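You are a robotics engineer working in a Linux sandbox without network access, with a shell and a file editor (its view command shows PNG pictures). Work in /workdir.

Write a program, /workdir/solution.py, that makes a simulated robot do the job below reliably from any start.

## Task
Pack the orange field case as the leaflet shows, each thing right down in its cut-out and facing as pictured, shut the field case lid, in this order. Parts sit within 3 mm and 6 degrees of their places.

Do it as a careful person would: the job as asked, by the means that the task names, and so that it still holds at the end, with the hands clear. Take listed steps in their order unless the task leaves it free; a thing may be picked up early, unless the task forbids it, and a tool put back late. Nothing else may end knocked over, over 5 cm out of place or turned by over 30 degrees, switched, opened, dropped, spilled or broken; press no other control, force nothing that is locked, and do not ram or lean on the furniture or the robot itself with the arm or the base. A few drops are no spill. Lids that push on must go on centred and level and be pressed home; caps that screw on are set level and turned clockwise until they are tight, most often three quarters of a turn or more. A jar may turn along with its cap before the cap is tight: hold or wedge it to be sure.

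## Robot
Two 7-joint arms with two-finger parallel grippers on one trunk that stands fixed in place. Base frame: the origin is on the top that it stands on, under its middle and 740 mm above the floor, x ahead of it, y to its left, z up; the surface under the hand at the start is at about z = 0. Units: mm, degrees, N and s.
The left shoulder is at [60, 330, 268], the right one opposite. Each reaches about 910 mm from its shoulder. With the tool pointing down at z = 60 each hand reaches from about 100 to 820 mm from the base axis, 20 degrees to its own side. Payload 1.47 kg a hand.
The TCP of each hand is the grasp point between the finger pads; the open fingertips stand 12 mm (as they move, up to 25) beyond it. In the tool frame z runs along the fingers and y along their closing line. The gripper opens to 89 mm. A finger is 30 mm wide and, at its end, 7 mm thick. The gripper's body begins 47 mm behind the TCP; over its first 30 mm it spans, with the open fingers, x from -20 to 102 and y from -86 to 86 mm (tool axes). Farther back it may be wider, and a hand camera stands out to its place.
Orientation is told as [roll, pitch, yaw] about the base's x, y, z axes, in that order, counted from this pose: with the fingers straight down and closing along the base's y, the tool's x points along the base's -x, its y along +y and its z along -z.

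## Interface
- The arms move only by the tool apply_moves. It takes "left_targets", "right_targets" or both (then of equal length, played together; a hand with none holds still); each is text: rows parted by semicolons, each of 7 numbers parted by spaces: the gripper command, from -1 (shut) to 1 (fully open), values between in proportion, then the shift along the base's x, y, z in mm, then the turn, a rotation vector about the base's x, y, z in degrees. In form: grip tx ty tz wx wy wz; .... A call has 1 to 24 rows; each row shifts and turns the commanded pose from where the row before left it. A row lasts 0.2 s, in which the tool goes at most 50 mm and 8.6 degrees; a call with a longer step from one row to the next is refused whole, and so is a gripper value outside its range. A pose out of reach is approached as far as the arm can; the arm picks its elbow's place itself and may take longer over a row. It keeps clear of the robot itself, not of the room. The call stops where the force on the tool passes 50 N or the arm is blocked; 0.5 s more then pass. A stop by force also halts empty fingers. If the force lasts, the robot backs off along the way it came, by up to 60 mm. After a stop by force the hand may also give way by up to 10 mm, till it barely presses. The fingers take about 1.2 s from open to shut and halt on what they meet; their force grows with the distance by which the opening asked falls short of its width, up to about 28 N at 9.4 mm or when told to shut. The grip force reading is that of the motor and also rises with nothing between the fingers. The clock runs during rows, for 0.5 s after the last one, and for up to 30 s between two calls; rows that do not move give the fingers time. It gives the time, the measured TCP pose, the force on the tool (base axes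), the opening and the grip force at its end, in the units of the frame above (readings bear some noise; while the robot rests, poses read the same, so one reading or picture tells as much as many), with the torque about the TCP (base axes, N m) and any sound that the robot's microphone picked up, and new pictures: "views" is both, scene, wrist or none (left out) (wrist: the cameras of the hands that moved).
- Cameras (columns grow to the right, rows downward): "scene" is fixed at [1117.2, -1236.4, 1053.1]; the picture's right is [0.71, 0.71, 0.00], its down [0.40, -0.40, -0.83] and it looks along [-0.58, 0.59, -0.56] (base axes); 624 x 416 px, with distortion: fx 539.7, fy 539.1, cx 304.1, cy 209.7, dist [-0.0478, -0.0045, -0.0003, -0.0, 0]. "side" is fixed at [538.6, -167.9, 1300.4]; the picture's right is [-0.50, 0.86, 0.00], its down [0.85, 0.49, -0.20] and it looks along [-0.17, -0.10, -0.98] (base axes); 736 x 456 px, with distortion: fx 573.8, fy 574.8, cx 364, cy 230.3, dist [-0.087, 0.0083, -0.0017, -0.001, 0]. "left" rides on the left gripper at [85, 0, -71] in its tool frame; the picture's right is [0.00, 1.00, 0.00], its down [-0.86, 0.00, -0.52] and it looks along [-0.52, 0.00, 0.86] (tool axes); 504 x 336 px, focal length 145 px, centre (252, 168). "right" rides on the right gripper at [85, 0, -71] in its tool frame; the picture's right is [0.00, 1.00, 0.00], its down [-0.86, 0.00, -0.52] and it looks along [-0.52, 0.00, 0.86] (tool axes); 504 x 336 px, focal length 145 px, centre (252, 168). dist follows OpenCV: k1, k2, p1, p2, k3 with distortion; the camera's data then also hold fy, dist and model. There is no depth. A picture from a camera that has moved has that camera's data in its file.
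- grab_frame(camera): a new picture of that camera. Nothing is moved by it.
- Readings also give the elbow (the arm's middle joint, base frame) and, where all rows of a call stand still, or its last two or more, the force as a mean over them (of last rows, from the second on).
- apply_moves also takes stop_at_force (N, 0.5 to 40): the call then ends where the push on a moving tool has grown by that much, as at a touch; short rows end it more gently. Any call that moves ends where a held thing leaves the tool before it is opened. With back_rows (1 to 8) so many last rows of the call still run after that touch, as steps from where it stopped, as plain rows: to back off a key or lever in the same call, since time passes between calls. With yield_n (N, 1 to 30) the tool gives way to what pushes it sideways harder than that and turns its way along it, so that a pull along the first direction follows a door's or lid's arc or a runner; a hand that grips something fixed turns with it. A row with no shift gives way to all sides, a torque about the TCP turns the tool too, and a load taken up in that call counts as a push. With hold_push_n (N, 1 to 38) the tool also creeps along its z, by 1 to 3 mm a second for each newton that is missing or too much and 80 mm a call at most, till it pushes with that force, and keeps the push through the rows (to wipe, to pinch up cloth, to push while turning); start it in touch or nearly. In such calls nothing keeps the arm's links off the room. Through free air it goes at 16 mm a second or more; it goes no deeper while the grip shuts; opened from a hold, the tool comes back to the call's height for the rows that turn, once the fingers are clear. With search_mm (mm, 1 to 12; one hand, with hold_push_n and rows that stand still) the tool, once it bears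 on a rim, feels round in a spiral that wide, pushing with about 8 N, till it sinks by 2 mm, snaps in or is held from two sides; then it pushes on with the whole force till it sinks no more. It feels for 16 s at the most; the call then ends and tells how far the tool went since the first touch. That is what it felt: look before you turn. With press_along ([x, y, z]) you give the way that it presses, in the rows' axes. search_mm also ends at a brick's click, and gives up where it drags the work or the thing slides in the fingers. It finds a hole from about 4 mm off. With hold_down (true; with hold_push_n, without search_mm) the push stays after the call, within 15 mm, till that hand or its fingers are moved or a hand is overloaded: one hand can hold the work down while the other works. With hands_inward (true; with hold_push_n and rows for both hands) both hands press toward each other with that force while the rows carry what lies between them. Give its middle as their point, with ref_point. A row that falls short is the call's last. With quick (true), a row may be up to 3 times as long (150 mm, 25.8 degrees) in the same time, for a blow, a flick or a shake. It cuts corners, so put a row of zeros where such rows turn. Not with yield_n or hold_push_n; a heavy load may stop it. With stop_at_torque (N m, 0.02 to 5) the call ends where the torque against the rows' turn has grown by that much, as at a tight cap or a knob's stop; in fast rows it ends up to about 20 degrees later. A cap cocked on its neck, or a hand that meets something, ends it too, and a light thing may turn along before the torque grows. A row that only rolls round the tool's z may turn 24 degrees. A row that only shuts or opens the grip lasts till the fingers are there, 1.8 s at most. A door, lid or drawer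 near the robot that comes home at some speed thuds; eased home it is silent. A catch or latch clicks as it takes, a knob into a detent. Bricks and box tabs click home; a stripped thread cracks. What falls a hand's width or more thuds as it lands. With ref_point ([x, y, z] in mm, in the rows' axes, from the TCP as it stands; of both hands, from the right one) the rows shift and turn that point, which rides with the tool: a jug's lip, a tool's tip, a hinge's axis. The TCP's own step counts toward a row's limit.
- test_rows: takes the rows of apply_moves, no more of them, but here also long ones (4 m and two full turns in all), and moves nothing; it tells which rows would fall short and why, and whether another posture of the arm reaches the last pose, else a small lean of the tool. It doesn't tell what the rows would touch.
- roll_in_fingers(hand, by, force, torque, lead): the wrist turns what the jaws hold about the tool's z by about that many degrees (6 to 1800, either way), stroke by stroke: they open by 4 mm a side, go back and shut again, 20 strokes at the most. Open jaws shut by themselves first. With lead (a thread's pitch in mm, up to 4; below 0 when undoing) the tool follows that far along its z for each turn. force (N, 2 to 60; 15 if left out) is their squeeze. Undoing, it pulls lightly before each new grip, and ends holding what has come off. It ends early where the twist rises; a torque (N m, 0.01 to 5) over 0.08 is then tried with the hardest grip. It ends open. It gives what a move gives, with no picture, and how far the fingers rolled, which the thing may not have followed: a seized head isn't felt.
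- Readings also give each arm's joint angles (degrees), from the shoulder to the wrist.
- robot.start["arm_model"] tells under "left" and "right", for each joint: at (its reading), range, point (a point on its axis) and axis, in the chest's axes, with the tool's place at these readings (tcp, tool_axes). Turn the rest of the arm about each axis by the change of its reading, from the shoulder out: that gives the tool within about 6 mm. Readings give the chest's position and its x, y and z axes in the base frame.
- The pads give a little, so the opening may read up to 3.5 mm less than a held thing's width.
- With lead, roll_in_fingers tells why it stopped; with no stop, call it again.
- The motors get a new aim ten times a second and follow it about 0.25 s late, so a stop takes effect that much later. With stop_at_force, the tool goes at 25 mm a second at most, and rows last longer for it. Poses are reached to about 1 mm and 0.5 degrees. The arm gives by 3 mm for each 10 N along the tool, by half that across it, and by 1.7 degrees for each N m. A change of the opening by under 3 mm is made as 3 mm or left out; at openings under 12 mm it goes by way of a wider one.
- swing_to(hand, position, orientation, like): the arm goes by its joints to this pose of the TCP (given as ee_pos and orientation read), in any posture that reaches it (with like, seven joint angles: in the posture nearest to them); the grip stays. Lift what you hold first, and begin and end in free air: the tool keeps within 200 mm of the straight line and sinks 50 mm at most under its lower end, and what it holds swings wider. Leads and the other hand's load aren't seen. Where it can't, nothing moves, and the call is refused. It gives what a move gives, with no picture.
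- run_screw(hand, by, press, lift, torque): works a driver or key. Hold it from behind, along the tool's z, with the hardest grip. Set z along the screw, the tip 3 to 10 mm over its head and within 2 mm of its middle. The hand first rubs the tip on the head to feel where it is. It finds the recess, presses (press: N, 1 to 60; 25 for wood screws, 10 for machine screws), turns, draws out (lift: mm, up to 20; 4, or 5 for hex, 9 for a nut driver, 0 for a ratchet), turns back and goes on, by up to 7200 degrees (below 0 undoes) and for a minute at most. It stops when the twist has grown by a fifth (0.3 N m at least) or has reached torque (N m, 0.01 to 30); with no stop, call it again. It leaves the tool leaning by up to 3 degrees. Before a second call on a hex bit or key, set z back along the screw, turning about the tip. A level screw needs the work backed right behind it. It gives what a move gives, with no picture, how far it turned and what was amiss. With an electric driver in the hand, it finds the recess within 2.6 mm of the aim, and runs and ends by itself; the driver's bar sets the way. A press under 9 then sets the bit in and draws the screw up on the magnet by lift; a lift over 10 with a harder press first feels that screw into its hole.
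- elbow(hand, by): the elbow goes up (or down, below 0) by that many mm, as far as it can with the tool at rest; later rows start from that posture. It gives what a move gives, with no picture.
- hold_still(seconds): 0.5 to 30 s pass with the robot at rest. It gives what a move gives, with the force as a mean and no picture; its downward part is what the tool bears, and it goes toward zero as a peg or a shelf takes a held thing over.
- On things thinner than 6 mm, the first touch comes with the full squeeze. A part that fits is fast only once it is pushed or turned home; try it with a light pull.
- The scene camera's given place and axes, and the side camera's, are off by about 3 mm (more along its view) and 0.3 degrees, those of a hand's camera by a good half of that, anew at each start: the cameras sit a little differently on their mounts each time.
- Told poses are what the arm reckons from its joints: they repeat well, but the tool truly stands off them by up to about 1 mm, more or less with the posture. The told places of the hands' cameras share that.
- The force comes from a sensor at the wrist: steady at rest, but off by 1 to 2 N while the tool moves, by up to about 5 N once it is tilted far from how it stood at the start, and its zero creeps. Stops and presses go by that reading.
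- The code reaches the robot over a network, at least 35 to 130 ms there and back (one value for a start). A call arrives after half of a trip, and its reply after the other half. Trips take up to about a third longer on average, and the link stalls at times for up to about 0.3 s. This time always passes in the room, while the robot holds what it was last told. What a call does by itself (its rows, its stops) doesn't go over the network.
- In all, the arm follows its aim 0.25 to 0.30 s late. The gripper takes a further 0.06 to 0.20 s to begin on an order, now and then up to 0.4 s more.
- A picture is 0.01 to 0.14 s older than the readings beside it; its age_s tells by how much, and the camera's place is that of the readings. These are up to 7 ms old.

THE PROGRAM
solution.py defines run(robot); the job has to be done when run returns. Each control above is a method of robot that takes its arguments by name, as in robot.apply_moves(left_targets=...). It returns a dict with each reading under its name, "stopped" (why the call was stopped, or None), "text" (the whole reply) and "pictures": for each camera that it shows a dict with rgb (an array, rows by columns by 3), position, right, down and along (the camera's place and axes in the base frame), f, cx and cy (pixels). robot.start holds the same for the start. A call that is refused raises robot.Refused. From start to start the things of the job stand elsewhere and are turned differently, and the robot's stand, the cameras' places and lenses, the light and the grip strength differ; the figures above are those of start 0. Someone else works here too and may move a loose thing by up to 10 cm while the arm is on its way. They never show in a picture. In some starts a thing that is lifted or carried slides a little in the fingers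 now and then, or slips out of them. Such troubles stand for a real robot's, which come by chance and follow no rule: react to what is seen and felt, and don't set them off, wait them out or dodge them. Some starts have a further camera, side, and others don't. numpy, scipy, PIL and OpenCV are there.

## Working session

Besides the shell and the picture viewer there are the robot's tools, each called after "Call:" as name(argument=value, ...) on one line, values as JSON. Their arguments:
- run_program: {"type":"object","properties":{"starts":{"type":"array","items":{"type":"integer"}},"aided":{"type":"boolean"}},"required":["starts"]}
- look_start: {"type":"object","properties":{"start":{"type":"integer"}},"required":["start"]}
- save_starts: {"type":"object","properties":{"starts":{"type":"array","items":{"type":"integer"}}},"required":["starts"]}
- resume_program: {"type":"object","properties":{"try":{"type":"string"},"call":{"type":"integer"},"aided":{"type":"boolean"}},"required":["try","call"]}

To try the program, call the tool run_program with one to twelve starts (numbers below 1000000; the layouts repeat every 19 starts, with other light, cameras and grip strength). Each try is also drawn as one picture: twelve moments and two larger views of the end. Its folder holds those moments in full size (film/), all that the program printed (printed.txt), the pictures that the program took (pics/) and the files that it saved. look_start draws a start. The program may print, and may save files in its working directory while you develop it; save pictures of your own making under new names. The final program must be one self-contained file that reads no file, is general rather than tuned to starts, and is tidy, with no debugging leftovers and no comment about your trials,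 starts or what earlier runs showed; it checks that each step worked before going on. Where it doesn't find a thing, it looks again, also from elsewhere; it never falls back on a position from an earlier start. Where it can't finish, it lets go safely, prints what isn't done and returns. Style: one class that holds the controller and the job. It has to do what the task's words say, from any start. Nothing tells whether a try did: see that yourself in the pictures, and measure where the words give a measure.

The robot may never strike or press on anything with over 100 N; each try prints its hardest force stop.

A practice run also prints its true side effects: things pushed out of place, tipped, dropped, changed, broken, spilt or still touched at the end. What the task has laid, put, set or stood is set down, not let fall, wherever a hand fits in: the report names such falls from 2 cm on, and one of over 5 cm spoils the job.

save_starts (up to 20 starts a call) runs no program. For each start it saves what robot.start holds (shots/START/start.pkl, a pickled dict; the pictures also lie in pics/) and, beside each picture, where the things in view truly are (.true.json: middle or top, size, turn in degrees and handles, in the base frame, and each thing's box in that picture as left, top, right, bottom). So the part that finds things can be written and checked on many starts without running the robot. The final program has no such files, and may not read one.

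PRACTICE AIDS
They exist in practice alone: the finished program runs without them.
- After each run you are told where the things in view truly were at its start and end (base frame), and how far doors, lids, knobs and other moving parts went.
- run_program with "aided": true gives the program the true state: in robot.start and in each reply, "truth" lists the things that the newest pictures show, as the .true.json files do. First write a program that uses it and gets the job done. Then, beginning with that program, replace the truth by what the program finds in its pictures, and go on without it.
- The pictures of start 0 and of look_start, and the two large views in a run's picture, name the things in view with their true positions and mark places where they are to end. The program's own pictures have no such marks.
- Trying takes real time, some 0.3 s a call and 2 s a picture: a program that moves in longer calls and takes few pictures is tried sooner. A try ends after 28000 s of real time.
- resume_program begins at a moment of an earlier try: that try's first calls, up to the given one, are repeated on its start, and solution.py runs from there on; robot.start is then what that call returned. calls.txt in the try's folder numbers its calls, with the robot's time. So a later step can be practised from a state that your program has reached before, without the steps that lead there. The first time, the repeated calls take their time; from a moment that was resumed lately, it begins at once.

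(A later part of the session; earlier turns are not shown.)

```bash
cd /workdir; cat src/3_see.py
```

```text
    # ---- Pictures

    def make_view(self, picture, tool, opening):
        left, _, right = np.linalg.svd(np.c_[picture['right'], picture['down'], picture['along']])
        view = Record(raw=picture['rgb'].astype(np.float32), camera=frame(picture['position'], left @ right), tool=tool,
                      focal=picture['f'], centre=np.array([picture['cx'], picture['cy']]) - .5, opening=opening)
        self.develop(view)
        self.mask_gripper(view)
        return view

    def develop(self, view):
        """Takes the camera's cast and exposure out of the picture."""
        view.rgb, view.shares, view.kind = view.raw / self.gains, None, None

    def mask_gripper(self, view):
        tip, half = fingertip(view.opening), view.opening / 2
        view.free = np.zeros(view.rgb.shape[:2], np.float32)
        view.free[2:round(view.centre[1] + .7 * view.focal), 2:-2] = 1
        finger = np.r_[lattice([-16, 16], [half - .5, half + 9], [tip + 1, tip - 35]), lattice([-16, 16], [half + 20], [tip - 30]),
                       lattice([-17, 17], [half, half + 44], [-50])]
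        for side in (-1, 1):
            hull = cv2.convexHull(self.project(view, carry(view.tool, finger * (1, side, 1))).astype(np.float32))
            cv2.fillConvexPoly(view.free, np.round(hull).astype(np.int32), 0)
        view.free = cv2.erode(view.free, np.ones((3, 3)))

    def eye(self, view):
        return (view.camera @ self.mount)[:3, 3]

    def project(self, view, points, mount=None):
        camera = view.camera @ (self.mount if mount is None else mount)
        local = (points - camera[:3, 3]) @ camera[:3, :3]
        pixels = view.centre + view.focal * local[..., :2] / np.maximum(local[..., 2:], 1e-3)
        return np.clip(pixels, 0, np.subtract(view.free.shape[::-1], 1))

    def visible(self, view, points, solids):
        """Which points the picture shows, past the gripper and the solids."""
        eye = self.eye(view)
        clear = sample(view.free, self.project(view, points)) > .99
        for pose, half in solids:
            start, way = (eye - pose[:3, 3]) @ pose[:3, :3], (points[clear] - eye) @ pose[:3, :3] + 1e-9
            near, far = (-half * np.sign(way) - start) / way, (half * np.sign(way) - start) / way
            clear[clear] = np.maximum(near.max(-1), 0) > np.minimum(far.min(-1), 1)
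        return clear

    def classify(self, view):
        """For each colour, the chance that a pixel is of it."""
        rgb = cv2.GaussianBlur(view.rgb, (0, 0), .6) / 255
        hue, saturation, value = np.moveaxis(cv2.cvtColor(rgb, cv2.COLOR_RGB2HSV), -1, 0)
        hue_noise, saturation_noise = 2.5 + .4 / (saturation * value + .005), .02 + .008 / (value + .02)

        def likelihood(middle, spread, pale, rich, dark, bright):
            misfit = (np.maximum(abs((hue - middle + 180) % 360 - 180) - spread, 0) / hue_noise) ** 2
            misfit += ((saturation - np.clip(saturation, pale, rich)) / saturation_noise) ** 2
            misfit += ((np.minimum(value, 1) - np.clip(value, dark, bright)) / .05) ** 2
            return (1 + misfit / 4) ** -3

        likelihoods = {name: np.max([likelihood(*shade) for shade in shades], 0) for name, shades in COLOURS.items()}
        total = sum(likelihoods.values()) + .1
        return {name: np.float16(np.minimum(part / total / .8, 1)) for name, part in likelihoods.items()}

    def evidence(self, view, kind):
        """How much each pixel speaks for each colour of the thing, and last for its walls: one map below the other."""
        if view.kind != kind:
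            view.shares = view.shares or self.classify(view)
            model = self.models[kind]
            body = walls = np.float32(view.shares[model.colour])
            if model.colour == 'white':
                walls = np.minimum(body + view.shares['grey'], 1)
                self.blank_floors(view, kind, [body, walls])
            text = cv2.morphologyEx(body, cv2.MORPH_CLOSE, np.ones((11, 11)))
            maps = [body] + [text if name == 'text' else np.maximum(view.shares[name], .85 * body) for name in model.palette[1:]]
            maps = 1.6 * np.float32(maps + [walls]) - .6
            maps[-1] *= np.where(maps[-1] > 0, .6 + .8 * model.walls, .05 + model.walls) * (model.parts is None)
            view.kind, view.evidence = kind, np.concatenate(maps * view.free)
        return view.evidence

    def blank_floors(self, view, kind, images):
        """Takes the pale floors of the other things' cut-outs out of the reckoning."""
        floors = np.zeros(view.free.shape, np.uint8)
        for slot, (other, *_) in enumerate(LEAFLET):
            if other != kind:
                half = self.models[other].half
                corners = carry(self.place(slot), lattice([-half[0], half[0]], [-half[1], half[1]], [FOAM - FLOOR - half[2]]))
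                cv2.fillConvexPoly(floors, cv2.convexHull(np.int32(self.project(view, corners).round())), 1)
        for image in images:
            image[floors > 0] = np.minimum(image[floors > 0], .375)

    def edge_matches(self, view, image, points, normals, reach, signed=False):
        """The strongest edge across each outline point: its pixel, the way across it and its strength."""
        pixels = self.project(view, points)
        way = unit(self.project(view, points + normals[1]) - pixels)[:, ::-1] * (1, -1)
        way *= np.sign(((self.project(view, points + normals[0]) - pixels) * way).sum(1))[:, None]
        steps = np.arange(-reach - 1.5, reach + 1.6, .5)
        line, aside = pixels[:, None] + way[:, None] * steps[:, None], (way[:, ::-1] * (1, -1))[:, None]
        profile = sum(sample(image, line + k * aside, cv2.INTER_CUBIC) for k in (-1, 0, 1)) / 3
        slope = profile[:, 4:] - profile[:, :-4]
        slope = slope if signed else np.linalg.norm(slope, axis=-1)
        before, here, after, steps = slope[:, :-2], slope[:, 1:-1], slope[:, 2:], steps[3:-3]
        crests = here * (here >= before) * (here >= after)
        best = np.arange(len(points)), (crests * np.exp(-.125 * (steps / reach) ** 2)).argmax(1)
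        shift = .25 * (before - after)[best] / np.minimum((before - 2 * here + after)[best], -1e-6)
        return pixels + way * (steps[best[1]] + np.clip(shift, -.25, .25))[:, None], way, crests[best]

    # ---- Finding the case

    def spot_case(self, view):
        """Searches the picture for a grey tray with an orange rim; gives the score and the pose."""
        cell, reach = 3., np.arange(-62, 63)
        columns = np.arange(-700, 300, cell)
        ground = lattice(np.arange(60, 800, cell), columns, [FOAM]).reshape(-1, len(columns), 3)
        pixels = self.project(view, ground)
        rgb, free = sample(view.rgb, pixels), sample(view.free, pixels)
        red, green, _ = np.moveaxis(rgb + 4, -1, 0)
        orange = cv2.GaussianBlur(np.clip(3 * (red - green) / (red + green) - .45, 0, .5) * free, (0, 0), 1)
        grey = np.clip(1.5 - 5 * np.ptp(rgb, axis=-1) / (rgb.max(-1) + 60), 0, 1) * free
        best = -1, None
        for yaw in range(-44, 45, 2):
            local = abs(lattice(reach, reach, [0]) @ turn(0, 0, yaw) * cell)[:, :2].reshape(len(reach), -1, 2)
            edge = (local - np.divide(TRAY, 2)).max(-1)
            ring, inside, outside = (np.float32(mask / mask.sum()) for mask in (abs(edge - 2.5) < 2.5, edge < -4, abs(edge - 15) < 6))
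            score = sum(cv2.filter2D(image, -1, kernel, borderType=cv2.BORDER_CONSTANT)
                        for image, kernel in ((3 * orange, ring - inside), (grey, inside - outside)))
            score[ground[..., 0] < 200] = 0
            index = np.unravel_index(score.argmax(), score.shape)
            if score[index] > best[0]:
                best = score[index], frame((*ground[index][:2], 0), turn(0, 0, yaw))
        return best

    def rim_matches(self, view, reach):
        local, normals, slots = self.case_edges()
        points, out = carry(self.case, local), aim(self.case, normals)
        directions, tray = (out, np.cross(out, (0, 0, 1))), slots < 0
        redness = view.rgb[..., 0] - (1 if reach > 3.5 else .5) * view.rgb[..., 1]
        orange = self.edge_matches(view, redness, points, directions, reach, True)
        bright = self.edge_matches(view, view.rgb.mean(-1), points, directions, reach, True)
        seen, way = np.where(tray[:, None], orange[0], bright[0]), orange[1]
        wall, breadth = (((self.project(view, points + step) - self.project(view, points)) * way).sum(1)
                         for step in ((0, 0, FLOOR - FOAM), 5 * out))
        solids = self.thing_solids(margin=3) + self.case_solids()[2:]
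        if self.held:
            solids.append((view.tool @ self.held.pose, self.models[self.held.thing.kind].half + 5))
        shown = self.visible(view, points + (0, 0, .5), solids) & (breadth > 1.2)
        usable = np.where(tray, orange[2] > 15, (bright[2] > 7) & (wall < -3.5) & (reach < 3.5)) & shown
        return local[usable], seen[usable], way[usable], tray[usable], shown[tray].sum()

    def fit_case(self, views, reaches, calibrate=False):
        """Fits the case to its rims, and with it the camera's mount if asked; gives the share of the tray's rim that fits."""
        def misfits(x):
            case = self.case @ nudge([x[0], x[1], 0, 0, 0, x[2]])
            mount = self.mount @ nudge(x[5:11]) if calibrate else self.mount
            shifts = x[11:].reshape(-1, 3) if calibrate else np.zeros(len(views))
            rows = [((self.project(view, carry(case, local) + shift, mount) - seen) * way).sum(1) + np.where(tray, x[3], x[4])
                    for view, shift, (local, seen, way, tray, _) in zip(views, shifts, matches)]
            return np.concatenate(rows + [x[:3] * .01, x[3:5] * 2, x[5:11] * .05, x[11:] * 1.5])

        for reach in reaches:
            matches = [self.rim_matches(view, reach) for view in views]
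            fit = least_squares(misfits, np.zeros(11 + 3 * len(views) if calibrate else 5), loss='soft_l1', f_scale=reach / 8, max_nfev=15)
            self.case = self.case @ nudge([*fit.x[:2], 0, 0, 0, fit.x[2]])
            if calibrate:
                self.mount = self.mount @ nudge(fit.x[5:11])
        tray = np.concatenate([match[3] for match in matches])
        return (abs(fit.fun[:len(tray)][tray]) < .5).sum() / max(sum(match[4] for match in matches), 20)

    def balance_roughly(self, view):
        """Takes the cast from the gripper's body, at the foot of the picture."""
        height, width = view.free.shape
        tint = np.median(view.raw[-height // 10:, 2 * width // 5:3 * width // 5], (0, 1)) / GRIPPER_GREY
        self.gains = np.float32(tint / tint.mean())
        self.develop(view)

    def balance(self, views):
        """Takes the exposure from the pale floor of the drone's cut-out, and the cast too unless a channel has run over."""
        floor = carry(self.place(0), lattice(np.linspace(-40, 40, 9), np.linspace(-20, 8, 5), [-19]))
        raw = np.concatenate([sample(view.raw, self.project(view, floor))[self.visible(view, floor, [])] for view in views])
        pale = np.median(raw[raw[:, 1] >= np.median(raw[:, 1])], 0)
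        self.gains = (pale if pale.max() < 248 else self.gains * (pale / self.gains).max()) / FLOOR_GREY
        for view in views:
            self.develop(view)

    # ---- Finding the things

    def match(self, kind, poses, views, solids, thin=1, walls=1.):
        """How well the pictures bear out poses (groups by members): the evidence and the most that it could be."""
        model = self.models[kind]
        points, normals, areas, colours = (a[::thin] for a in (model.points, model.normals, model.areas, model.colours))
        upward = poses[:, 0, 2, :3] @ normals.T > .5
        areas, colours = areas * np.where(upward, 1, walls), np.where(upward, colours, len(model.palette))
        evidence, most = np.zeros((2,) + poses.shape[:2])
        for view in views:
            eyes = ((self.eye(view) - poses[..., :3, 3])[..., None, :] @ poses[..., :3, :3])[..., 0, :]
            shown = (((eyes[:, :1] - points) * normals).sum(-1) > -15) & self.visible(view, carry(poses[:, 0], points), solids)
            used = shown.any(0)
            if used.any():
                facing = np.maximum(eyes @ normals[used].T - (points * normals)[used].sum(1), 0)
                squared = (eyes ** 2).sum(-1)[..., None] - 2 * eyes @ points[used].T + (points[used] ** 2).sum(1)
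                weights = (shown * areas)[:, None, used] * facing / (squared * np.sqrt(squared))
                pixels = self.project(view, carry(poses, points[used]))
                pixels[..., 1] += colours[:, None, used] * len(view.free)
                evidence += (weights * sample(self.evidence(view, kind), pixels)).sum(-1)
                most += weights.sum(-1)
        return evidence, most

    def climb(self, kind, poses, views, solids, spread, rounds):
        """Improves the poses by random search, dropping the poorer ones round by round, and gives the best."""
        def varied(poses, changes):
            poses = moved(poses, changes)
            corners = carry(poses, self.models[kind].corners)
            sunk = (np.minimum(self.ground(corners), FLOOR) - corners[..., 2]).max(-1)
            poses[..., 2, 3] += np.maximum(sunk - 1, 0) * (spread[2] > 0)
            return poses

        for k in range(rounds):
            members = int(np.clip(500 / len(poses), 20, 120))
            changes = self.random.normal(size=(len(poses), members, 6)) * np.multiply(spread, .75 ** k)
            changes[:, 0] = 0
            scores = self.match(kind, varied(poses[:, None], changes), views, solids, 3 if len(poses) > 5 else 1)[0]
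            elite = np.argsort(-scores)[:, :members // 10]
            poses = varied(poses, np.take_along_axis(changes, elite[..., None], 1).mean(1))
            if k and len(poses) > 1:
                scores = self.match(kind, poses[:, None], views, solids)[0][:, 0]
                poses = poses[np.argsort(-scores)[:int(.6 * len(poses))]]
        return poses[0]

    def best_climb(self, kind, poses, views, solids, spread, rounds):
        """Climbs from the poses; as a thing of parts shows little of itself on its flank, each way up gets a climb of its own."""
        def merit(pose):
            share, area = self.agreement(kind, pose, views, solids)
            return (share - .55) * area

        ways_up = abs(poses[:, 2, :3]).argmax(1) * bool(self.models[kind].parts)
        return max((self.climb(kind, poses[ways_up == way], views, solids, spread, rounds) for way in np.unique(ways_up)), key=merit)

    def agreement(self, kind, pose, views, solids):
        """The share of the thing's visible skin that has the right colour, and that skin's mean area in a picture (mm2)."""
        evidence, most = (value.item() for value in self.match(kind, pose[None, None], views, solids, walls=0))
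        nearness = sum(1 / ((self.eye(view) - pose[:3, 3]) ** 2).sum() for view in views)
        return (evidence / max(most, 1e-9) + .6) / 1.6, most / max(nearness, 1e-9)

    def height(self, kind, pose):
        """From the thing's middle down to its lowest point."""
        model, up = self.models[kind], abs(pose[..., 2, :3])
        if model.round:
            return model.half[0] * np.hypot(up[..., 0], up[..., 1]) + model.half[2] * up[..., 2]
        return up @ model.half

    def ground(self, points, solids=()):
        """The height of what lies under each point: table, board, foam or one of the solids."""
        tops = (self.case, (105, 150)), (self.board, (140, 390))
        ground = np.select([(abs((points - pose[:3, 3]) @ pose[:3, :2]) < half).all(-1) for pose, half in tops], [FOAM, BOARD])
        for pose, half in solids:
            over = self.gaps(points * (1, 1, 0) + (0, 0, pose[2, 3]), [(pose, half)], 15.) < 12
            ground = np.maximum(ground, over * (pose[2, 3] + abs(pose[2, :3]) @ half))
        return ground

    def resting_poses(self, kind, place, solids=()):
        """Ways for a thing to rest at this place: on the ground and, if there is one, on a solid."""
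        model = self.models[kind]
        poses = np.array([frame(place * (1, 1, 0), turn(0, 0, yaw) @ axes) for k, axes in enumerate(model.rests) if k in (0, 1, 3)
                          for yaw in range(0, 360 // len(model.equals) if k == 0 else 180, 20)])
        poses[:, 2, 3] = self.height(kind, poses)
        return np.concatenate([raised(poses, level) for level in np.unique([self.ground(place), self.ground(place, solids)])])

    def possible(self, kind, pose, solids):
        """Whether a thing in this pose would be clear of the robot and rest on the ground or on one of the solids."""
        points, under = carry(pose, self.shell(kind)), [solid for solid in solids if solid[0][2, 3] < pose[2, 3] - 10]
        return self.gaps(pose[:3, 3], self.room_solids()) > 5 and (points[:, 2] - self.ground(points, under)).min() < 8

    def seeds(self, kind, views, around, radius, under):
        """Yields the places where the thing's colour shows from all sides, the likeliest first."""
        model, cell = self.models[kind], 5.
        xs, ys = (np.arange(max(middle - radius, low), min(middle + radius, high), cell)
                  for middle, low, high in zip(around, self.board[:2, 3] - (230, 520), self.board[:2, 3] + (215, 520)))
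        points = lattice(xs, ys, [15] if model.walls else np.unique(2 * model.half)).reshape(len(xs), len(ys), -1, 3)
        points[..., 2] += self.ground(points, under)
        votes, weights = np.zeros((2,) + points.shape[:-1], np.float32)
        for view in views:
            image = cv2.morphologyEx(self.evidence(view, kind)[:len(view.free)], cv2.MORPH_CLOSE, np.ones((7, 7)))
            weight = self.visible(view, points, self.case_solids()[:3]) * 200 ** 2 / ((points - self.eye(view)) ** 2).sum(-1)
            votes += weight * (sample(image, self.project(view, points)) + .6)
            weights += weight
        near, wide = (cv2.GaussianBlur(votes / (weights + .4), (0, 0), sigma).reshape(votes.shape) for sigma in (1.4, 8))
        votes = near - wide * (0 if model.walls else 1.5)
        votes[(self.gaps(points, self.thing_solids()) < 6) | (self.gaps(points, self.room_solids()) < 12)] = 0
        while votes.max() > .2:
            place = points[np.unravel_index(votes.argmax(), votes.shape)]
            votes[np.linalg.norm(points[..., :2] - place[:2], axis=-1) < 25 + .3 * model.half[0]] = 0
            yield place

    def halo(self, kind, pose, views):
        """The share of the thing's colour in what lies around it."""
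        corners, inside, around = carry(pose, lattice(*[(-half - 1, half + 1) for half in self.models[kind].half])), 0., 1e-9
        for view in views:
            hull = cv2.convexHull(np.float32(self.project(view, corners)))[:, 0]
            sides = zip(hull, np.roll(hull, 1, 0))
            border = np.concatenate([np.linspace(a, b, int(np.linalg.norm(b - a) / 2) + 1, False) for a, b in sides])
            pixels = np.clip(border + 3 * unit(border - hull.mean(0)), 0, np.subtract(view.free.shape[::-1], 1))
            inside += (sample(self.evidence(view, kind), pixels) > .1).sum()
            around += sample(view.free, pixels).sum()
        return inside / around

    def occluders(self, place, but=(), margin=2.):
        return [solid for solid in self.case_solids() + self.thing_solids(but, margin) if self.gaps(place, [solid]) < 130]

    def search(self, kind, views, around, radius, stacked=False):
        """The best pose for a thing of this kind that isn't known yet, or None; if asked, it may lie on other things."""
        model, best, under = self.models[kind], (20, None), self.thing_solids() if stacked else []
        self.dbg = []
        for _, seed in zip(range(8 if stacked else 5), self.seeds(kind, views, around, radius, under)):
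            solids = self.occluders(seed, margin=4)
            near = sorted((view for view in views if self.visible(view, seed[None], self.case_solids())[0]),
                          key=lambda view: np.linalg.norm(self.eye(view) - seed))[:4]
            guesses, spread = self.resting_poses(kind, seed, under), np.array((.3 * model.half[0] + 3,) * 2 + (3, 4, 4, 9))
            pose = self.best_climb(kind, guesses, near, solids, spread, 10)
            if model.walls and self.levelled(kind, pose) is None:
                flat = self.best_climb(kind, guesses, near, solids, spread * np.sign(FLAT), 10)
                pose = max(pose, flat, key=lambda pose: self.agreement(kind, pose, near, solids)[0])
            share, area = self.agreement(kind, pose, near, solids)
            share -= 1.5 * self.halo(kind, pose, near) if model.colour == 'white' else 0
            self.dbg.append((kind, seed, share, area, pose))
            if (share - .55) * area > best[0] and self.possible(kind, pose, self.thing_solids()):
                best = (share - .55) * area, pose
                if share > .72 and model.colour != 'white' and not stacked:
                    break
        return best[1]

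    def mark_score(self, kind, pose, views, solids):
        """Above zero if the marks show where the pose has them, below if they are missing, zero if that side isn't seen."""
        model, score = self.models[kind], 0.
        face, pattern = carry(pose, model.face), model.pattern - model.pattern.mean()
        for view in views:
            slant = unit(self.eye(view) - face.mean((0, 1))) @ pose[:3, 2]
            if slant > .25 and self.visible(view, face[3:-3:3, 3:-3:3], solids).mean() > .75:
                patch = np.log(sample(view.rgb, self.project(view, face)).min(-1) + 10)
                likeness = cv2.matchTemplate(patch, pattern, cv2.TM_CCOEFF_NORMED)
                contrast = cv2.matchTemplate(patch, pattern, cv2.TM_CCORR) / (pattern ** 2).sum()
                score += min(2 * slant - .3, 1) * (np.minimum(likeness, contrast / .3).max() - .4)
        return score

    def fit_edges(self, kind, pose, views, solids, freedom, pivot=None, reaches=(2.5, 1.5)):
        """Fits the outlines on the thing's upper faces, changing the pose about its middle, or the pivot, as freely as told.

        Gives the pose and the share of the outlines that fit, a middling one if there are none."""
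        edges = self.models[kind].edges
        local, normals, faces, marked = (part[edges[2] @ pose[2, :3] > .45] for part in edges)
        pivot = frame(pose[:3, 3]) if pivot is None else pivot
        if not len(local):
            return pose, .6

        def misfits(x):
            changed = about(pivot, x[:6] * freedom) @ pose
            rows = [((self.project(view, carry(changed, local[used])) - seen) * way).sum(1) + x[6 + marked[used]]
                    for view, (used, seen, way, _) in zip(views, matches)]
            return np.concatenate(rows + [x[:6] * .3, x[6:] * 2])

        for reach in reaches:
            points, out, up, matches = carry(pose, local), aim(pose, normals), aim(pose, faces), []
            for view in views:
                seen, way, strength = self.edge_matches(view, view.rgb, points, (out, np.cross(out, up)), reach)
                shown = self.visible(view, points, solids) & ((unit(self.eye(view) - points) * up).sum(1) > .3)
                used = shown & (strength > 25)
                matches.append((used, seen[used], way[used], shown.sum()))
            fit = least_squares(misfits, np.zeros(8), loss='soft_l1', f_scale=reach / 8, max_nfev=15)
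            pose = about(pivot, fit.x[:6] * freedom) @ pose
        return pose, (abs(fit.fun[:-8]) < .7).sum() / max(sum(match[3] for match in matches), 12)

    def flattened(self, kind, pose):
        """The nearest pose that rests flat on the table, the board, the foam or a cut-out's floor."""
        model, up, ground = self.models[kind], pose[2, :3], self.ground(pose[:3, 3])
        axis = unit(up * (1, 1, 0)) if model.round and abs(up[2]) < .7 else np.eye(3)[abs(up).argmax()] * np.sign(up)
        lean = np.cross(pose[:3, :3] @ axis, (0, 0, 1))
        flat = moved(pose, [0, 0, 0, *np.degrees(np.arcsin(np.linalg.norm(lean))) * unit(lean)])
        levels = np.array([FLOOR, FOAM] if ground == FOAM else [ground]) + self.height(kind, flat)
        flat[2, 3] = levels[abs(levels - pose[2, 3]).argmin()]
        return flat

    def levelled(self, kind, pose):
        """The flattened pose, or None if the thing seems to lean."""
        model, flat, ground = self.models[kind], self.flattened(kind, pose), self.ground(pose[:3, 3])
        change, may_lean = difference(flat, pose), ground == FOAM or self.ground(carry(flat, 1.2 * model.corners)).max() > ground
        return flat if abs(change[2]) < 4.5 and np.linalg.norm(change[3:]) < ((4.5, 10)[model.round] if may_lean else 15) else None

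    def fit_best(self, kind, pose, views, solids, freedom):
        """The best fit of the outlines from the pose and from where the colours draw it, from near by and from afar."""
        drawn = self.climb(kind, pose[None], views, solids, np.multiply(freedom, (.5, .5, .5, .8, .8, .8)), 6)
        if self.models[kind].round and freedom[2]:
            return drawn, .5
        fits = [self.fit_edges(kind, start, views, solids, freedom, reaches=reaches)
                for reaches in ((2.5, 1.5), (7, 5, 3.5, 2.5, 1.5)) for start in (drawn, pose)]
        return max(fits, key=lambda fit: fit[1])

    def fit_closely(self, kind, pose, views, solids):
        """Turns a rough pose the way that the marks show and fits it, flat if it is nearly so."""
        model = self.models[kind]
        poses = [pose @ frame((0, 0, (model.marks[-1][3] - model.half[2]) * (axes[2, 2] < 0)), axes) for axes in model.lookalikes]
        if model.parts and pose[2, 2] < .7:
            poses = [self.climb(kind, self.flattened(kind, pose)[None], views, solids, (5, 5, 0, 0, 0, 4), 10) for pose in poses]
        scores = [self.mark_score(kind, pose, views, solids) for pose in poses]
        pose = poses[np.argmax(scores)]
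        rivals = [score for other, score in zip(poses, scores)
                  if other[:3, 2] @ pose[:3, 2] < 0 or (pose[2, 2] > .7 and not self.same_way(kind, pose, other, 60))]
        pose, fit = self.fit_best(kind, pose, views, solids, ANY_WAY) if pose[2, 2] > .7 or not model.parts else (pose, 0)
        flat = self.levelled(kind, pose)
        if flat is not None:
            flat, flat_fit = self.fit_best(kind, flat, views, solids, FLAT)
            pose, fit = (flat, flat_fit) if flat_fit > .6 * fit else (pose, fit)
        share, area = self.agreement(kind, pose, views, solids)
        marked = max(scores) > .1
        there = share > (.55 if marked else .66) and area > 100 and fit > .3 and self.possible(kind, pose, solids)
        return Record(pose=pose, flat=pose is flat, there=there, merit=there + fit + share + .1 * (pose is flat), sharp=fit > .55,
                      certain=max(scores) - max(rivals) > .2 and (marked or model.colour != 'white'), dbg=(share, area, max(scores) - max(rivals), pose is flat, max(scores), fit))

    def measure(self, thing, views):
        """Settles the thing's pose from near pictures; tells whether it is there, lies flat, fits sharply and surely faces that way."""
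        kind, pose, solids = thing.kind, thing.pose, self.occluders(thing.pose[:3, 3], [thing])
        for _ in range(3):
            guesses = np.r_[[pose] * 4, self.resting_poses(kind, pose[:3, 3], self.thing_solids([thing]))]
            pose = self.best_climb(kind, guesses, views, solids, (4, 4, 3, 5, 5, 7), 12)
            if np.linalg.norm((pose - guesses[0])[:3, 3]) < 5:
                break
        best = self.fit_closely(kind, pose, views, solids)
        if not (best.there and best.flat and best.sharp and best.certain):
            guesses = np.r_[[self.flattened(kind, pose)] * 4, self.resting_poses(kind, pose[:3, 3]),
                            self.resting_poses(kind, thing.pose[:3, 3])]
            flat = self.fit_closely(kind, self.best_climb(kind, guesses, views, solids, (9, 9, 0, 0, 0, 7), 12), views, solids)
            best = max(best, flat, key=lambda found: found.merit)
            again = self.fit_closely(kind, best.pose, views, solids)
            best = again if again.merit > best.merit - .05 else best
        if best.there:
            thing.pose = best.pose
        self.dbg = best.dbg
        return best

    def same_way(self, kind, pose, other, degrees):
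        return any(np.linalg.norm(difference(pose @ frame(axes=axes), other)[3:]) < degrees for axes in self.models[kind].equals)

    @staticmethod
    def gaps(points, solids, most=150.):
        """The distance from each point to the nearest solid, below zero inside one."""
        gap = np.full(points.shape[:-1], most)
        for pose, half in solids:
            near = (abs(points - pose[:3, 3]) < abs(pose[:3, :3]) @ half + most).all(-1)
            beyond = abs((points[near] - pose[:3, 3]) @ pose[:3, :3]) - half
            gap[near] = np.minimum(gap[near], np.linalg.norm(np.maximum(beyond, 0), axis=-1) + np.minimum(beyond.max(-1), 0))
        return gap
```

```bash
cd /workdir; cat src/4_move.py src/5_look.py
```

```text
    # ---- The arms and the room that they need

    def pose(self, hand='right'):
        return tool_pose(self.now[hand + '_ee_pos'], self.now[hand + '_orientation'])

    def forward(self, hand, joints):
        """For rows of joint angles: the tool's poses, and a point on each joint's axis with its direction."""
        arm, points, axes = self.arms[hand], [], []
        pose = np.tile(frame(self.now['chest position'], np.transpose(self.now['chest axes'])), (len(joints), 1, 1))
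        for point, axis, angles in zip(np.array(arm['point']), unit(np.array(arm['axis'])), (joints - arm['at']).T):
            points.append(pose[:, :3, :3] @ point + pose[:, :3, 3])
            axes.append(pose[:, :3, :3] @ axis)
            link = nudge(np.outer(angles, np.r_[0, 0, 0, axis]))
            link[:, :3, 3] = point - link[:, :3, :3] @ point
            pose = pose @ link
        return pose @ frame(arm['tcp'], np.transpose(arm['tool_axes'])), np.stack(points, 1), np.stack(axes, 1)

    def inverse(self, hand, poses):
        """Joint angles, and which poses are within easy reach.

        The elbow is up; the third joint does much of the turning outward, which keeps the shoulder off the lid."""
        side, free = 1 if hand == 'right' else -1, [0, 1, 3, 4, 5, 6]
        wrist = drawn_back(poses, 250)[:, :3, 3] - self.arms[hand]['point'][0]
        bearing, yaw = np.degrees(np.arctan2(wrist[:, 1], wrist[:, 0])), np.degrees(np.arctan2(-poses[:, 0, 1], poses[:, 1, 1]))
        joints = np.tile([0., 0, 0, 120, 0, 60, 0], (len(poses), 1))
        joints[:, 2] = .6 * np.minimum(side * bearing - 15, 0)
        joints[:, 0], joints[:, 6] = side * bearing - joints[:, 2], side * ((bearing - yaw) % 360 - 180)
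        open_ = np.arange(len(poses))
        for _ in range(20):
            if len(open_):
                reached, links, axes = self.forward(hand, joints[open_])
                twist = Rotation.from_matrix(poses[open_, :3, :3] @ reached[:, :3, :3].transpose(0, 2, 1)).as_rotvec()
                error = np.c_[poses[open_, :3, 3] - reached[:, :3, 3], 200 * twist]
                rows = np.concatenate([np.cross(axes, reached[:, None, :3, 3] - links), 200 * axes], 2)[:, free]
                step = np.degrees(np.linalg.solve(rows @ rows.transpose(0, 2, 1) + 25 * np.eye(6), rows @ error[..., None]))[..., 0]
                joints[np.ix_(open_, free)] += step * np.minimum(1, 25 / (abs(step).max(1, keepdims=True) + 1e-9))
                open_ = open_[abs(error).max(1) > 1]
        easy = ((joints > (-150, -100, -90, 22, -110, 10, -150)) & (joints < (150, 100, 90, 183, 110, 160, 150))).all(1)
        easy[open_] = False
        return joints, easy

    @staticmethod
    def body_points():
        """Points on the gripper's body and its camera, in the tool's frame."""
        across = [-52, -26, 0, 26, 52]
        camera = [(x, y, z) for x, z in ((50, -85), (70, -78), (86, -69), (102, -60), (115, -83), (90, -100)) for y in (-17, 0, 17)]
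        return np.r_[lattice([-27, 0, 27], across, [-47, -65]), lattice([-35, 0, 35], across, [-85, -115, -145]),
                     lattice([-62, -48], [-16, 0, 16], [-80, -102, -125]), camera]

    def hand_points(self, opening):
        tip, half = fingertip(opening), opening / 2
        span, back = (np.interp(opening, [0, 31, 62, 89], values) for values in ([52, 66, 79, 86], [42, 44, 54, 66]))
        profile = [(half + out, tip - behind) for out, behind in ((0, 0), (7, 0), (8, 6), (13, 12), (14, 20), (18, 30), (25, 40), (33, 52))]
        profile += [(span, -back), (span - 10, -back - 25)]
        return np.r_[[(x, side * y, z) for y, z in profile for side in (-1, 1) for x in (-15, -5, 5, 15)], self.body_points()]

    def obstacles(self, hand, but=()):
        """All that the hand has to keep clear of; the left one works only while the right one is parked."""
        other = self.pose('left') if hand == 'right' else tool_pose(PARKED['right'])
        fixed = [(self.board @ frame((0, 0, BOARD / 2)), np.array((140, 390, BOARD / 2))),
                 (other @ frame((30, 0, -140)), np.array((90., 90, 160)))]
        rims = [(self.case @ frame((x, y, RIM - 2)), np.array(half)) for x, y, half in
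                ((0, -148, (105., 2, 2)), (0, 148, (105., 2, 2)), (103, 0, (2., 150, 2)))]
        return fixed + rims + self.room_solids() + self.case_solids() + self.thing_solids(but)

    def clearance(self, hand, poses, points, solids):
        """For each tool pose the least gap of the arm and of these points on the tool, -1 out of reach; and the joint angles."""
        joints, gap = np.zeros((len(poses), 7)), np.full(len(poses), -1.)
        for chunk in np.array_split(np.arange(len(poses)), len(poses) // 1000 + 1):
            world = carry(poses[chunk], points)
            gap[chunk] = np.minimum(self.gaps(world, solids, 25.), world[..., 2]).min(1)
        clear = gap > -3
        joints[clear], easy = self.inverse(hand, poses[clear])
        gap[clear] = np.where(easy, np.minimum(gap[clear], self.arm_gaps(hand, joints[clear], solids)), -9)
        return gap, joints

    def arm_gaps(self, hand, joints, solids):
        """For rows of joint angles the least gap of the arm; a leaning hand, whose wrist is less sure, is given more room."""
        tools, links, axes = self.forward(hand, joints)
        forearm = links[:, 5:6] + np.multiply(FOREARM, (-1, -1 if hand == 'right' else 1)) @ axes[:, 4:6]
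        balls = np.concatenate([forearm, carry(tools, lattice([0], [0], range(-250, -160, 25)))], 1)
        lower = np.minimum(self.gaps(balls, solids, 90.), balls[..., 2]) - 45 - 15 * np.linalg.norm(tools[:, :2, 2:3], axis=1)
        lid = self.case_solids()[2:]
        upper = self.gaps(np.linspace(links[:, 1], links[:, 3], 13, axis=1)[:, 2:], lid, 70.) - 47
        shoulder = self.gaps(links[:, 1] + 60 * axes[:, 2] + 40 * axes[:, 1], lid, 70.) - 57
        return np.c_[lower, 3 * upper, 3 * shoulder].min(1, initial=25)

    def between(self, hand, start, end, step):
        """Poses from start to end, about a step apart; the wrist turns the way that its joint allows."""
        ends = []
        for pose in (start, end):
            wrist = drawn_back(pose, 250)[:3, 3] - self.arms[hand]['point'][0]
            angles, bearing = tool_angles(pose), np.degrees(np.arctan2(wrist[1], wrist[0]))
            ends.append(np.r_[pose[:3, 3], angles[:2], bearing + (angles[2] - bearing) % 360])
        change = ends[1] - ends[0]
        count = int(max(np.linalg.norm(change[:3]), 6 * np.linalg.norm(change[3:])) / step) + 1
        return [tool_pose(row[:3], row[3:]) for row in np.linspace(*ends, count + 1)[1:]]

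    def route(self, hand, start, goal, points, solids):
        """The corners of a clear way for the tool, as low and as direct as may be, or None."""
        middle = self.case[0, 3]
        for height in (0, 100, 115, 130, 145, 170, 230, 330):
            for lane in (0, middle + 30, middle + 90):
                detour = [moved(end, [max(lane - end[0, 3], 0), 0, max(height - end[2, 3], 0), 0, 0, 0]) for end in (start, goal)]
                corners = [start, *detour, goal]
                path = np.array([start] + [pose for a, b in zip(corners, corners[1:]) for pose in self.between(hand, a, b, 10)])
                gap, joints = self.clearance(hand, path, points, solids)
                along = np.arange(len(path))
                wanted = np.minimum(np.minimum(gap[0] + along, gap[-1] + along[::-1]) - 3, 9)
                if gap[-1] > 0 and (gap > wanted).all() and abs(np.diff(joints[gap > -3], axis=0)).max(initial=0) < 20:
                    return corners
        return None

    # ---- Moving

    def take_in(self, reply):
        """Keeps the readings after a move and checks the hold; tells whether the move ran to its end."""
        self.now.update(reply)
        if self.held and self.now[self.held.hand + '_gripper_width'] < self.held.width - 8 or 'left the tool' in str(reply['stopped']):
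            self.lose_hold()
        return not reply['stopped']

    def send(self, hand, rows, **options):
        """Plays rows of a shift and a turn; tells whether they ran to their end."""
        rows = [' '.join('%.3f' % value for value in (self.opening[hand] / 44.5 - 1, *row)) for row in rows]
        return all(self.take_in(self.robot.apply_moves(**{hand + '_targets': ';'.join(rows[first:first + 24])}, **options))
                   for first in range(0, len(rows), 24))

    def path(self, hand, corners, step):
        """Poses from where the tool is through the corners, with a pause at each."""
        path = [self.pose(hand)]
        for corner in corners:
            path += self.between(hand, path[-1], corner, step) + [corner] * (corner is not corners[-1])
        return path[1:]

    def play(self, hand, path, **options):
        return self.send(hand, [difference(b, a) for a, b in zip([self.pose(hand)] + path, path)], **options)

    def follow(self, hand, corners, step=42., **options):
        return self.play(hand, self.path(hand, corners, step), **options)

    def feel_to(self, hand, goal, force=6., step=4.):
        """Goes slowly toward the goal; tells whether it got there without a touch."""
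        return self.follow(hand, [goal], step, stop_at_force=force)

    def settle(self, hand, goal):
        for _ in range(5):
            error = difference(goal, self.pose(hand))
            if abs(error).max() < .25 or not self.follow(hand, [goal], 5, stop_at_force=6):
                break

    def grip(self, hand, opening):
        self.opening[hand] = min(opening, 89)
        self.send(hand, [np.zeros(6)])

    def tool_points(self, hand):
        """Points on the hand and on what it holds."""
        if self.held and self.held.hand == hand:
            return self.loaded_points(self.held.thing.kind, self.held.width, self.held.pose)
        return self.hand_points(self.now[hand + '_gripper_width'])

    def loaded_points(self, kind, width, pose):
        """Points on a hand and on the thing in it, with room for the thing to slide."""
        shell = carry(pose, self.shell(kind))
        return np.r_[self.hand_points(width), shell, shell + (0, 0, 8)]

    def shell(self, kind):
        return lattice(*[np.linspace(-half, half, int(half / 10) + 2) for half in self.models[kind].half])

    def try_travel(self, hand, goal):
        corners = self.route(hand, self.pose(hand), goal, self.tool_points(hand), self.obstacles(hand))
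        if corners is None:
            return False
        path = self.path(hand, [b for a, b in zip(corners, corners[1:]) if not np.allclose(a, b)], 38.)
        for first in range(0, len(path), 8):
            if not self.play(hand, path[first:first + 8]):
                raise Setback('the way was blocked')
            self.straighten(hand)
        return True

    def travel(self, hand, goal):
        if not self.try_travel(hand, goal):
            raise Setback('there is no clear way')

    def swing(self, hand, goal):
        """Goes to a pose in free air by the joints."""
        like = self.inverse(hand, goal[None])[0][0]
        reply = self.robot.swing_to(hand=hand, position=goal[:3, 3].tolist(), orientation=tool_angles(goal).tolist(), like=like.tolist())
        if not self.take_in(reply):
            raise Setback('the arm was stopped in its swing')

    def straighten(self, hand):
        """Brings the elbow back if it has wandered from where the plans have it, and the hand has room to sway."""
        pose, joints = self.pose(hand), self.now[hand + '_joint angles']
        planned = self.inverse(hand, pose[None])[0][0]
        if abs(joints[2] - planned[2]) > 10:
            sway = self.forward(hand, np.linspace(joints, planned, 9))[0]
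            points = carry(pose @ np.linalg.inv(sway[0]) @ sway, self.tool_points(hand))
            if np.minimum(self.gaps(points, self.obstacles(hand), 25.), points[..., 2]).min() > 3:
                self.swing(hand, pose)

    def park(self, hand):
        self.travel(hand, tool_pose(PARKED[hand]))

    # ---- Looking

    def look(self):
        reply = self.robot.grab_frame(camera='right')
        self.now.update(reply)
        return self.make_view(reply['pictures']['right'], self.pose(), self.now['right_gripper_width'])

    def look_wide(self):
        """A picture with the fingers out of the way."""
        if self.opening['right'] < 89:
            self.grip('right', 89)
        return self.look()

    def try_look(self, pose):
        """A picture from this pose, in a list that is empty if the hand can't get there."""
        room = self.clearance('right', pose[None], self.hand_points(89), self.obstacles('right'))[0][0]
        return [self.look_wide()] if room > 3 and self.try_travel('right', pose) else []

    def look_from(self, base, places):
        return [view for x, y, height, yaw in places for view in self.try_look(base @ tool_pose((x, y, height), (0, 0, yaw)))]

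    def look_at(self, place, side):
        """A near picture of the place, as much from that side as the arm can."""
        spots = np.r_[lattice([65], [-125, -65, 0, 65, 125], [0]), lattice([10, -45], [0], [0])]
        poses = np.array([tool_pose((*place[:2], place[2] + height), (0, 0, yaw)) @ frame(-spot)
                          for height in (80, 120, 170) for yaw in range(45, 316, 45) for spot in spots])
        gap, joints = self.clearance('right', poses, self.hand_points(89), self.obstacles('right'))
        eyes = carry(poses, [(85, 0, -71)])[:, 0]
        sight = np.linspace(eyes, np.broadcast_to(place + (0, 0, 20), eyes.shape), 30)
        hidden = (self.gaps(sight, self.case_solids(), 10.) < 3).any(0)
        cost = (np.linalg.norm(unit(eyes - place) - unit(np.asarray(side, float)), axis=1) + np.linalg.norm(eyes - place, axis=1) / 250
                + abs(joints[:, 6]) / 400 + hidden)
        for k in np.flatnonzero(gap > 15)[np.argsort(cost[gap > 15])][:8]:
            views = self.try_look(poses[k])
            if views:
                return views
        return []

    def find_case(self):
        """Finds the case from above, then measures it and the camera's mount from nearer; gives the near pictures."""
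        before = self.case
        for shift in ((0, 0, 0), (-60, 120, 0), (40, -120, 0)):
            self.swing('right', tool_pose(np.add(PARKED['right'], shift)))
            view = self.look_wide()
            if before is None:
                self.balance_roughly(view)
            score, case = self.spot_case(view)
            if score > .7:
                self.case = case
                self.fit_case([view], (4, 2))
                self.board = self.case if before is None else self.board
                views = self.look_from(self.case, CASE_VIEWS)
                if self.fit_case([view] + views, (10, 5, 3, 2, 1.5), calibrate=True) > .5:
                    return views
        raise Setback('the open case is not to be seen')

    def check_case(self, view):
        """Follows the case if it has been shifted a little; tells whether it is there."""
        before = self.case
        for reaches in ((2.5, 1.5), (12, 6, 3, 2, 1.5)):
            share = self.fit_case([view], reaches)
            self.log_case(share, before)
            if share > .4:
                return True
            self.case = before
        return False

    def loose(self):
        return [thing for thing in self.things if thing.slot is None and not (self.held and self.held.thing is thing)]

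    def update_things(self, views, around=None, radius=700., stacked=False):
        """Searches for the loose things that are missing or aren't where they were."""
        for thing in sorted(self.loose(), key=lambda thing: not self.models[thing.kind].walls):
            before = thing.pose
            if before is not None:
                if around is not None and np.linalg.norm(before[:2, 3] - around) > radius:
                    continue
                share, area = self.agreement(thing.kind, before, views, self.occluders(before[:3, 3], [thing]))
                if share > .45 or area < self.models[thing.kind].half[:2].prod():
                    continue
            thing.pose = None
            found = self.search(thing.kind, views, self.board[:2, 3] if around is None else around, radius + 120, stacked)
            thing.pose, thing.tried = before if found is None else found, []

    def survey(self, views=()):
        """Searches the table, from other sides too and on top of the other things if one is missing."""
        for height, yaw, stacked in ((170, 180, False), (190, 130, True), (150, 230, True)):
            views = list(views)[-9:] + self.look_from(self.board, [(x, y, height, yaw) for x, y in TABLE_VIEWS])
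            self.update_things(views, stacked=stacked)
            if all(thing.pose is not None for thing in self.loose()):
                return

    def inspect(self, thing):
        """Measures the thing from near by, searching for it anew if it isn't there; gives what was found."""
        for attempt in range(5):
            if thing.pose is None or attempt == 2:
                thing.pose = None
                self.survey()
            if thing.pose is None:
                break
            place, views, found = thing.pose[:3, 3], [], None
            level = thing.pose[:3, 2] * (1, 1, 0)
            sides = [(0, .5, 1), (0, -.5, 1)] if np.linalg.norm(level) < .7 else np.outer((1, -1), unit(level)) + (0, 0, 1)
            for side in [*sides, (1, 0, 1), (-1, 0, 1)]:
                views += self.look_at(place, side)
                if len(views) > 1:
                    found = self.measure(thing, views)
                    if found.certain and (found.sharp or found.flat) or not found.there:
                        break
            there = found and found.there and (found.certain or attempt > 2 or self.models[thing.kind].colour != 'white')
            if not there:
                thing.pose = None
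            self.update_things(views, place[:2], 140.)
            if there:
                return found
        thing.pose = None
        raise Setback('the %s is not to be found' % thing.kind)
```

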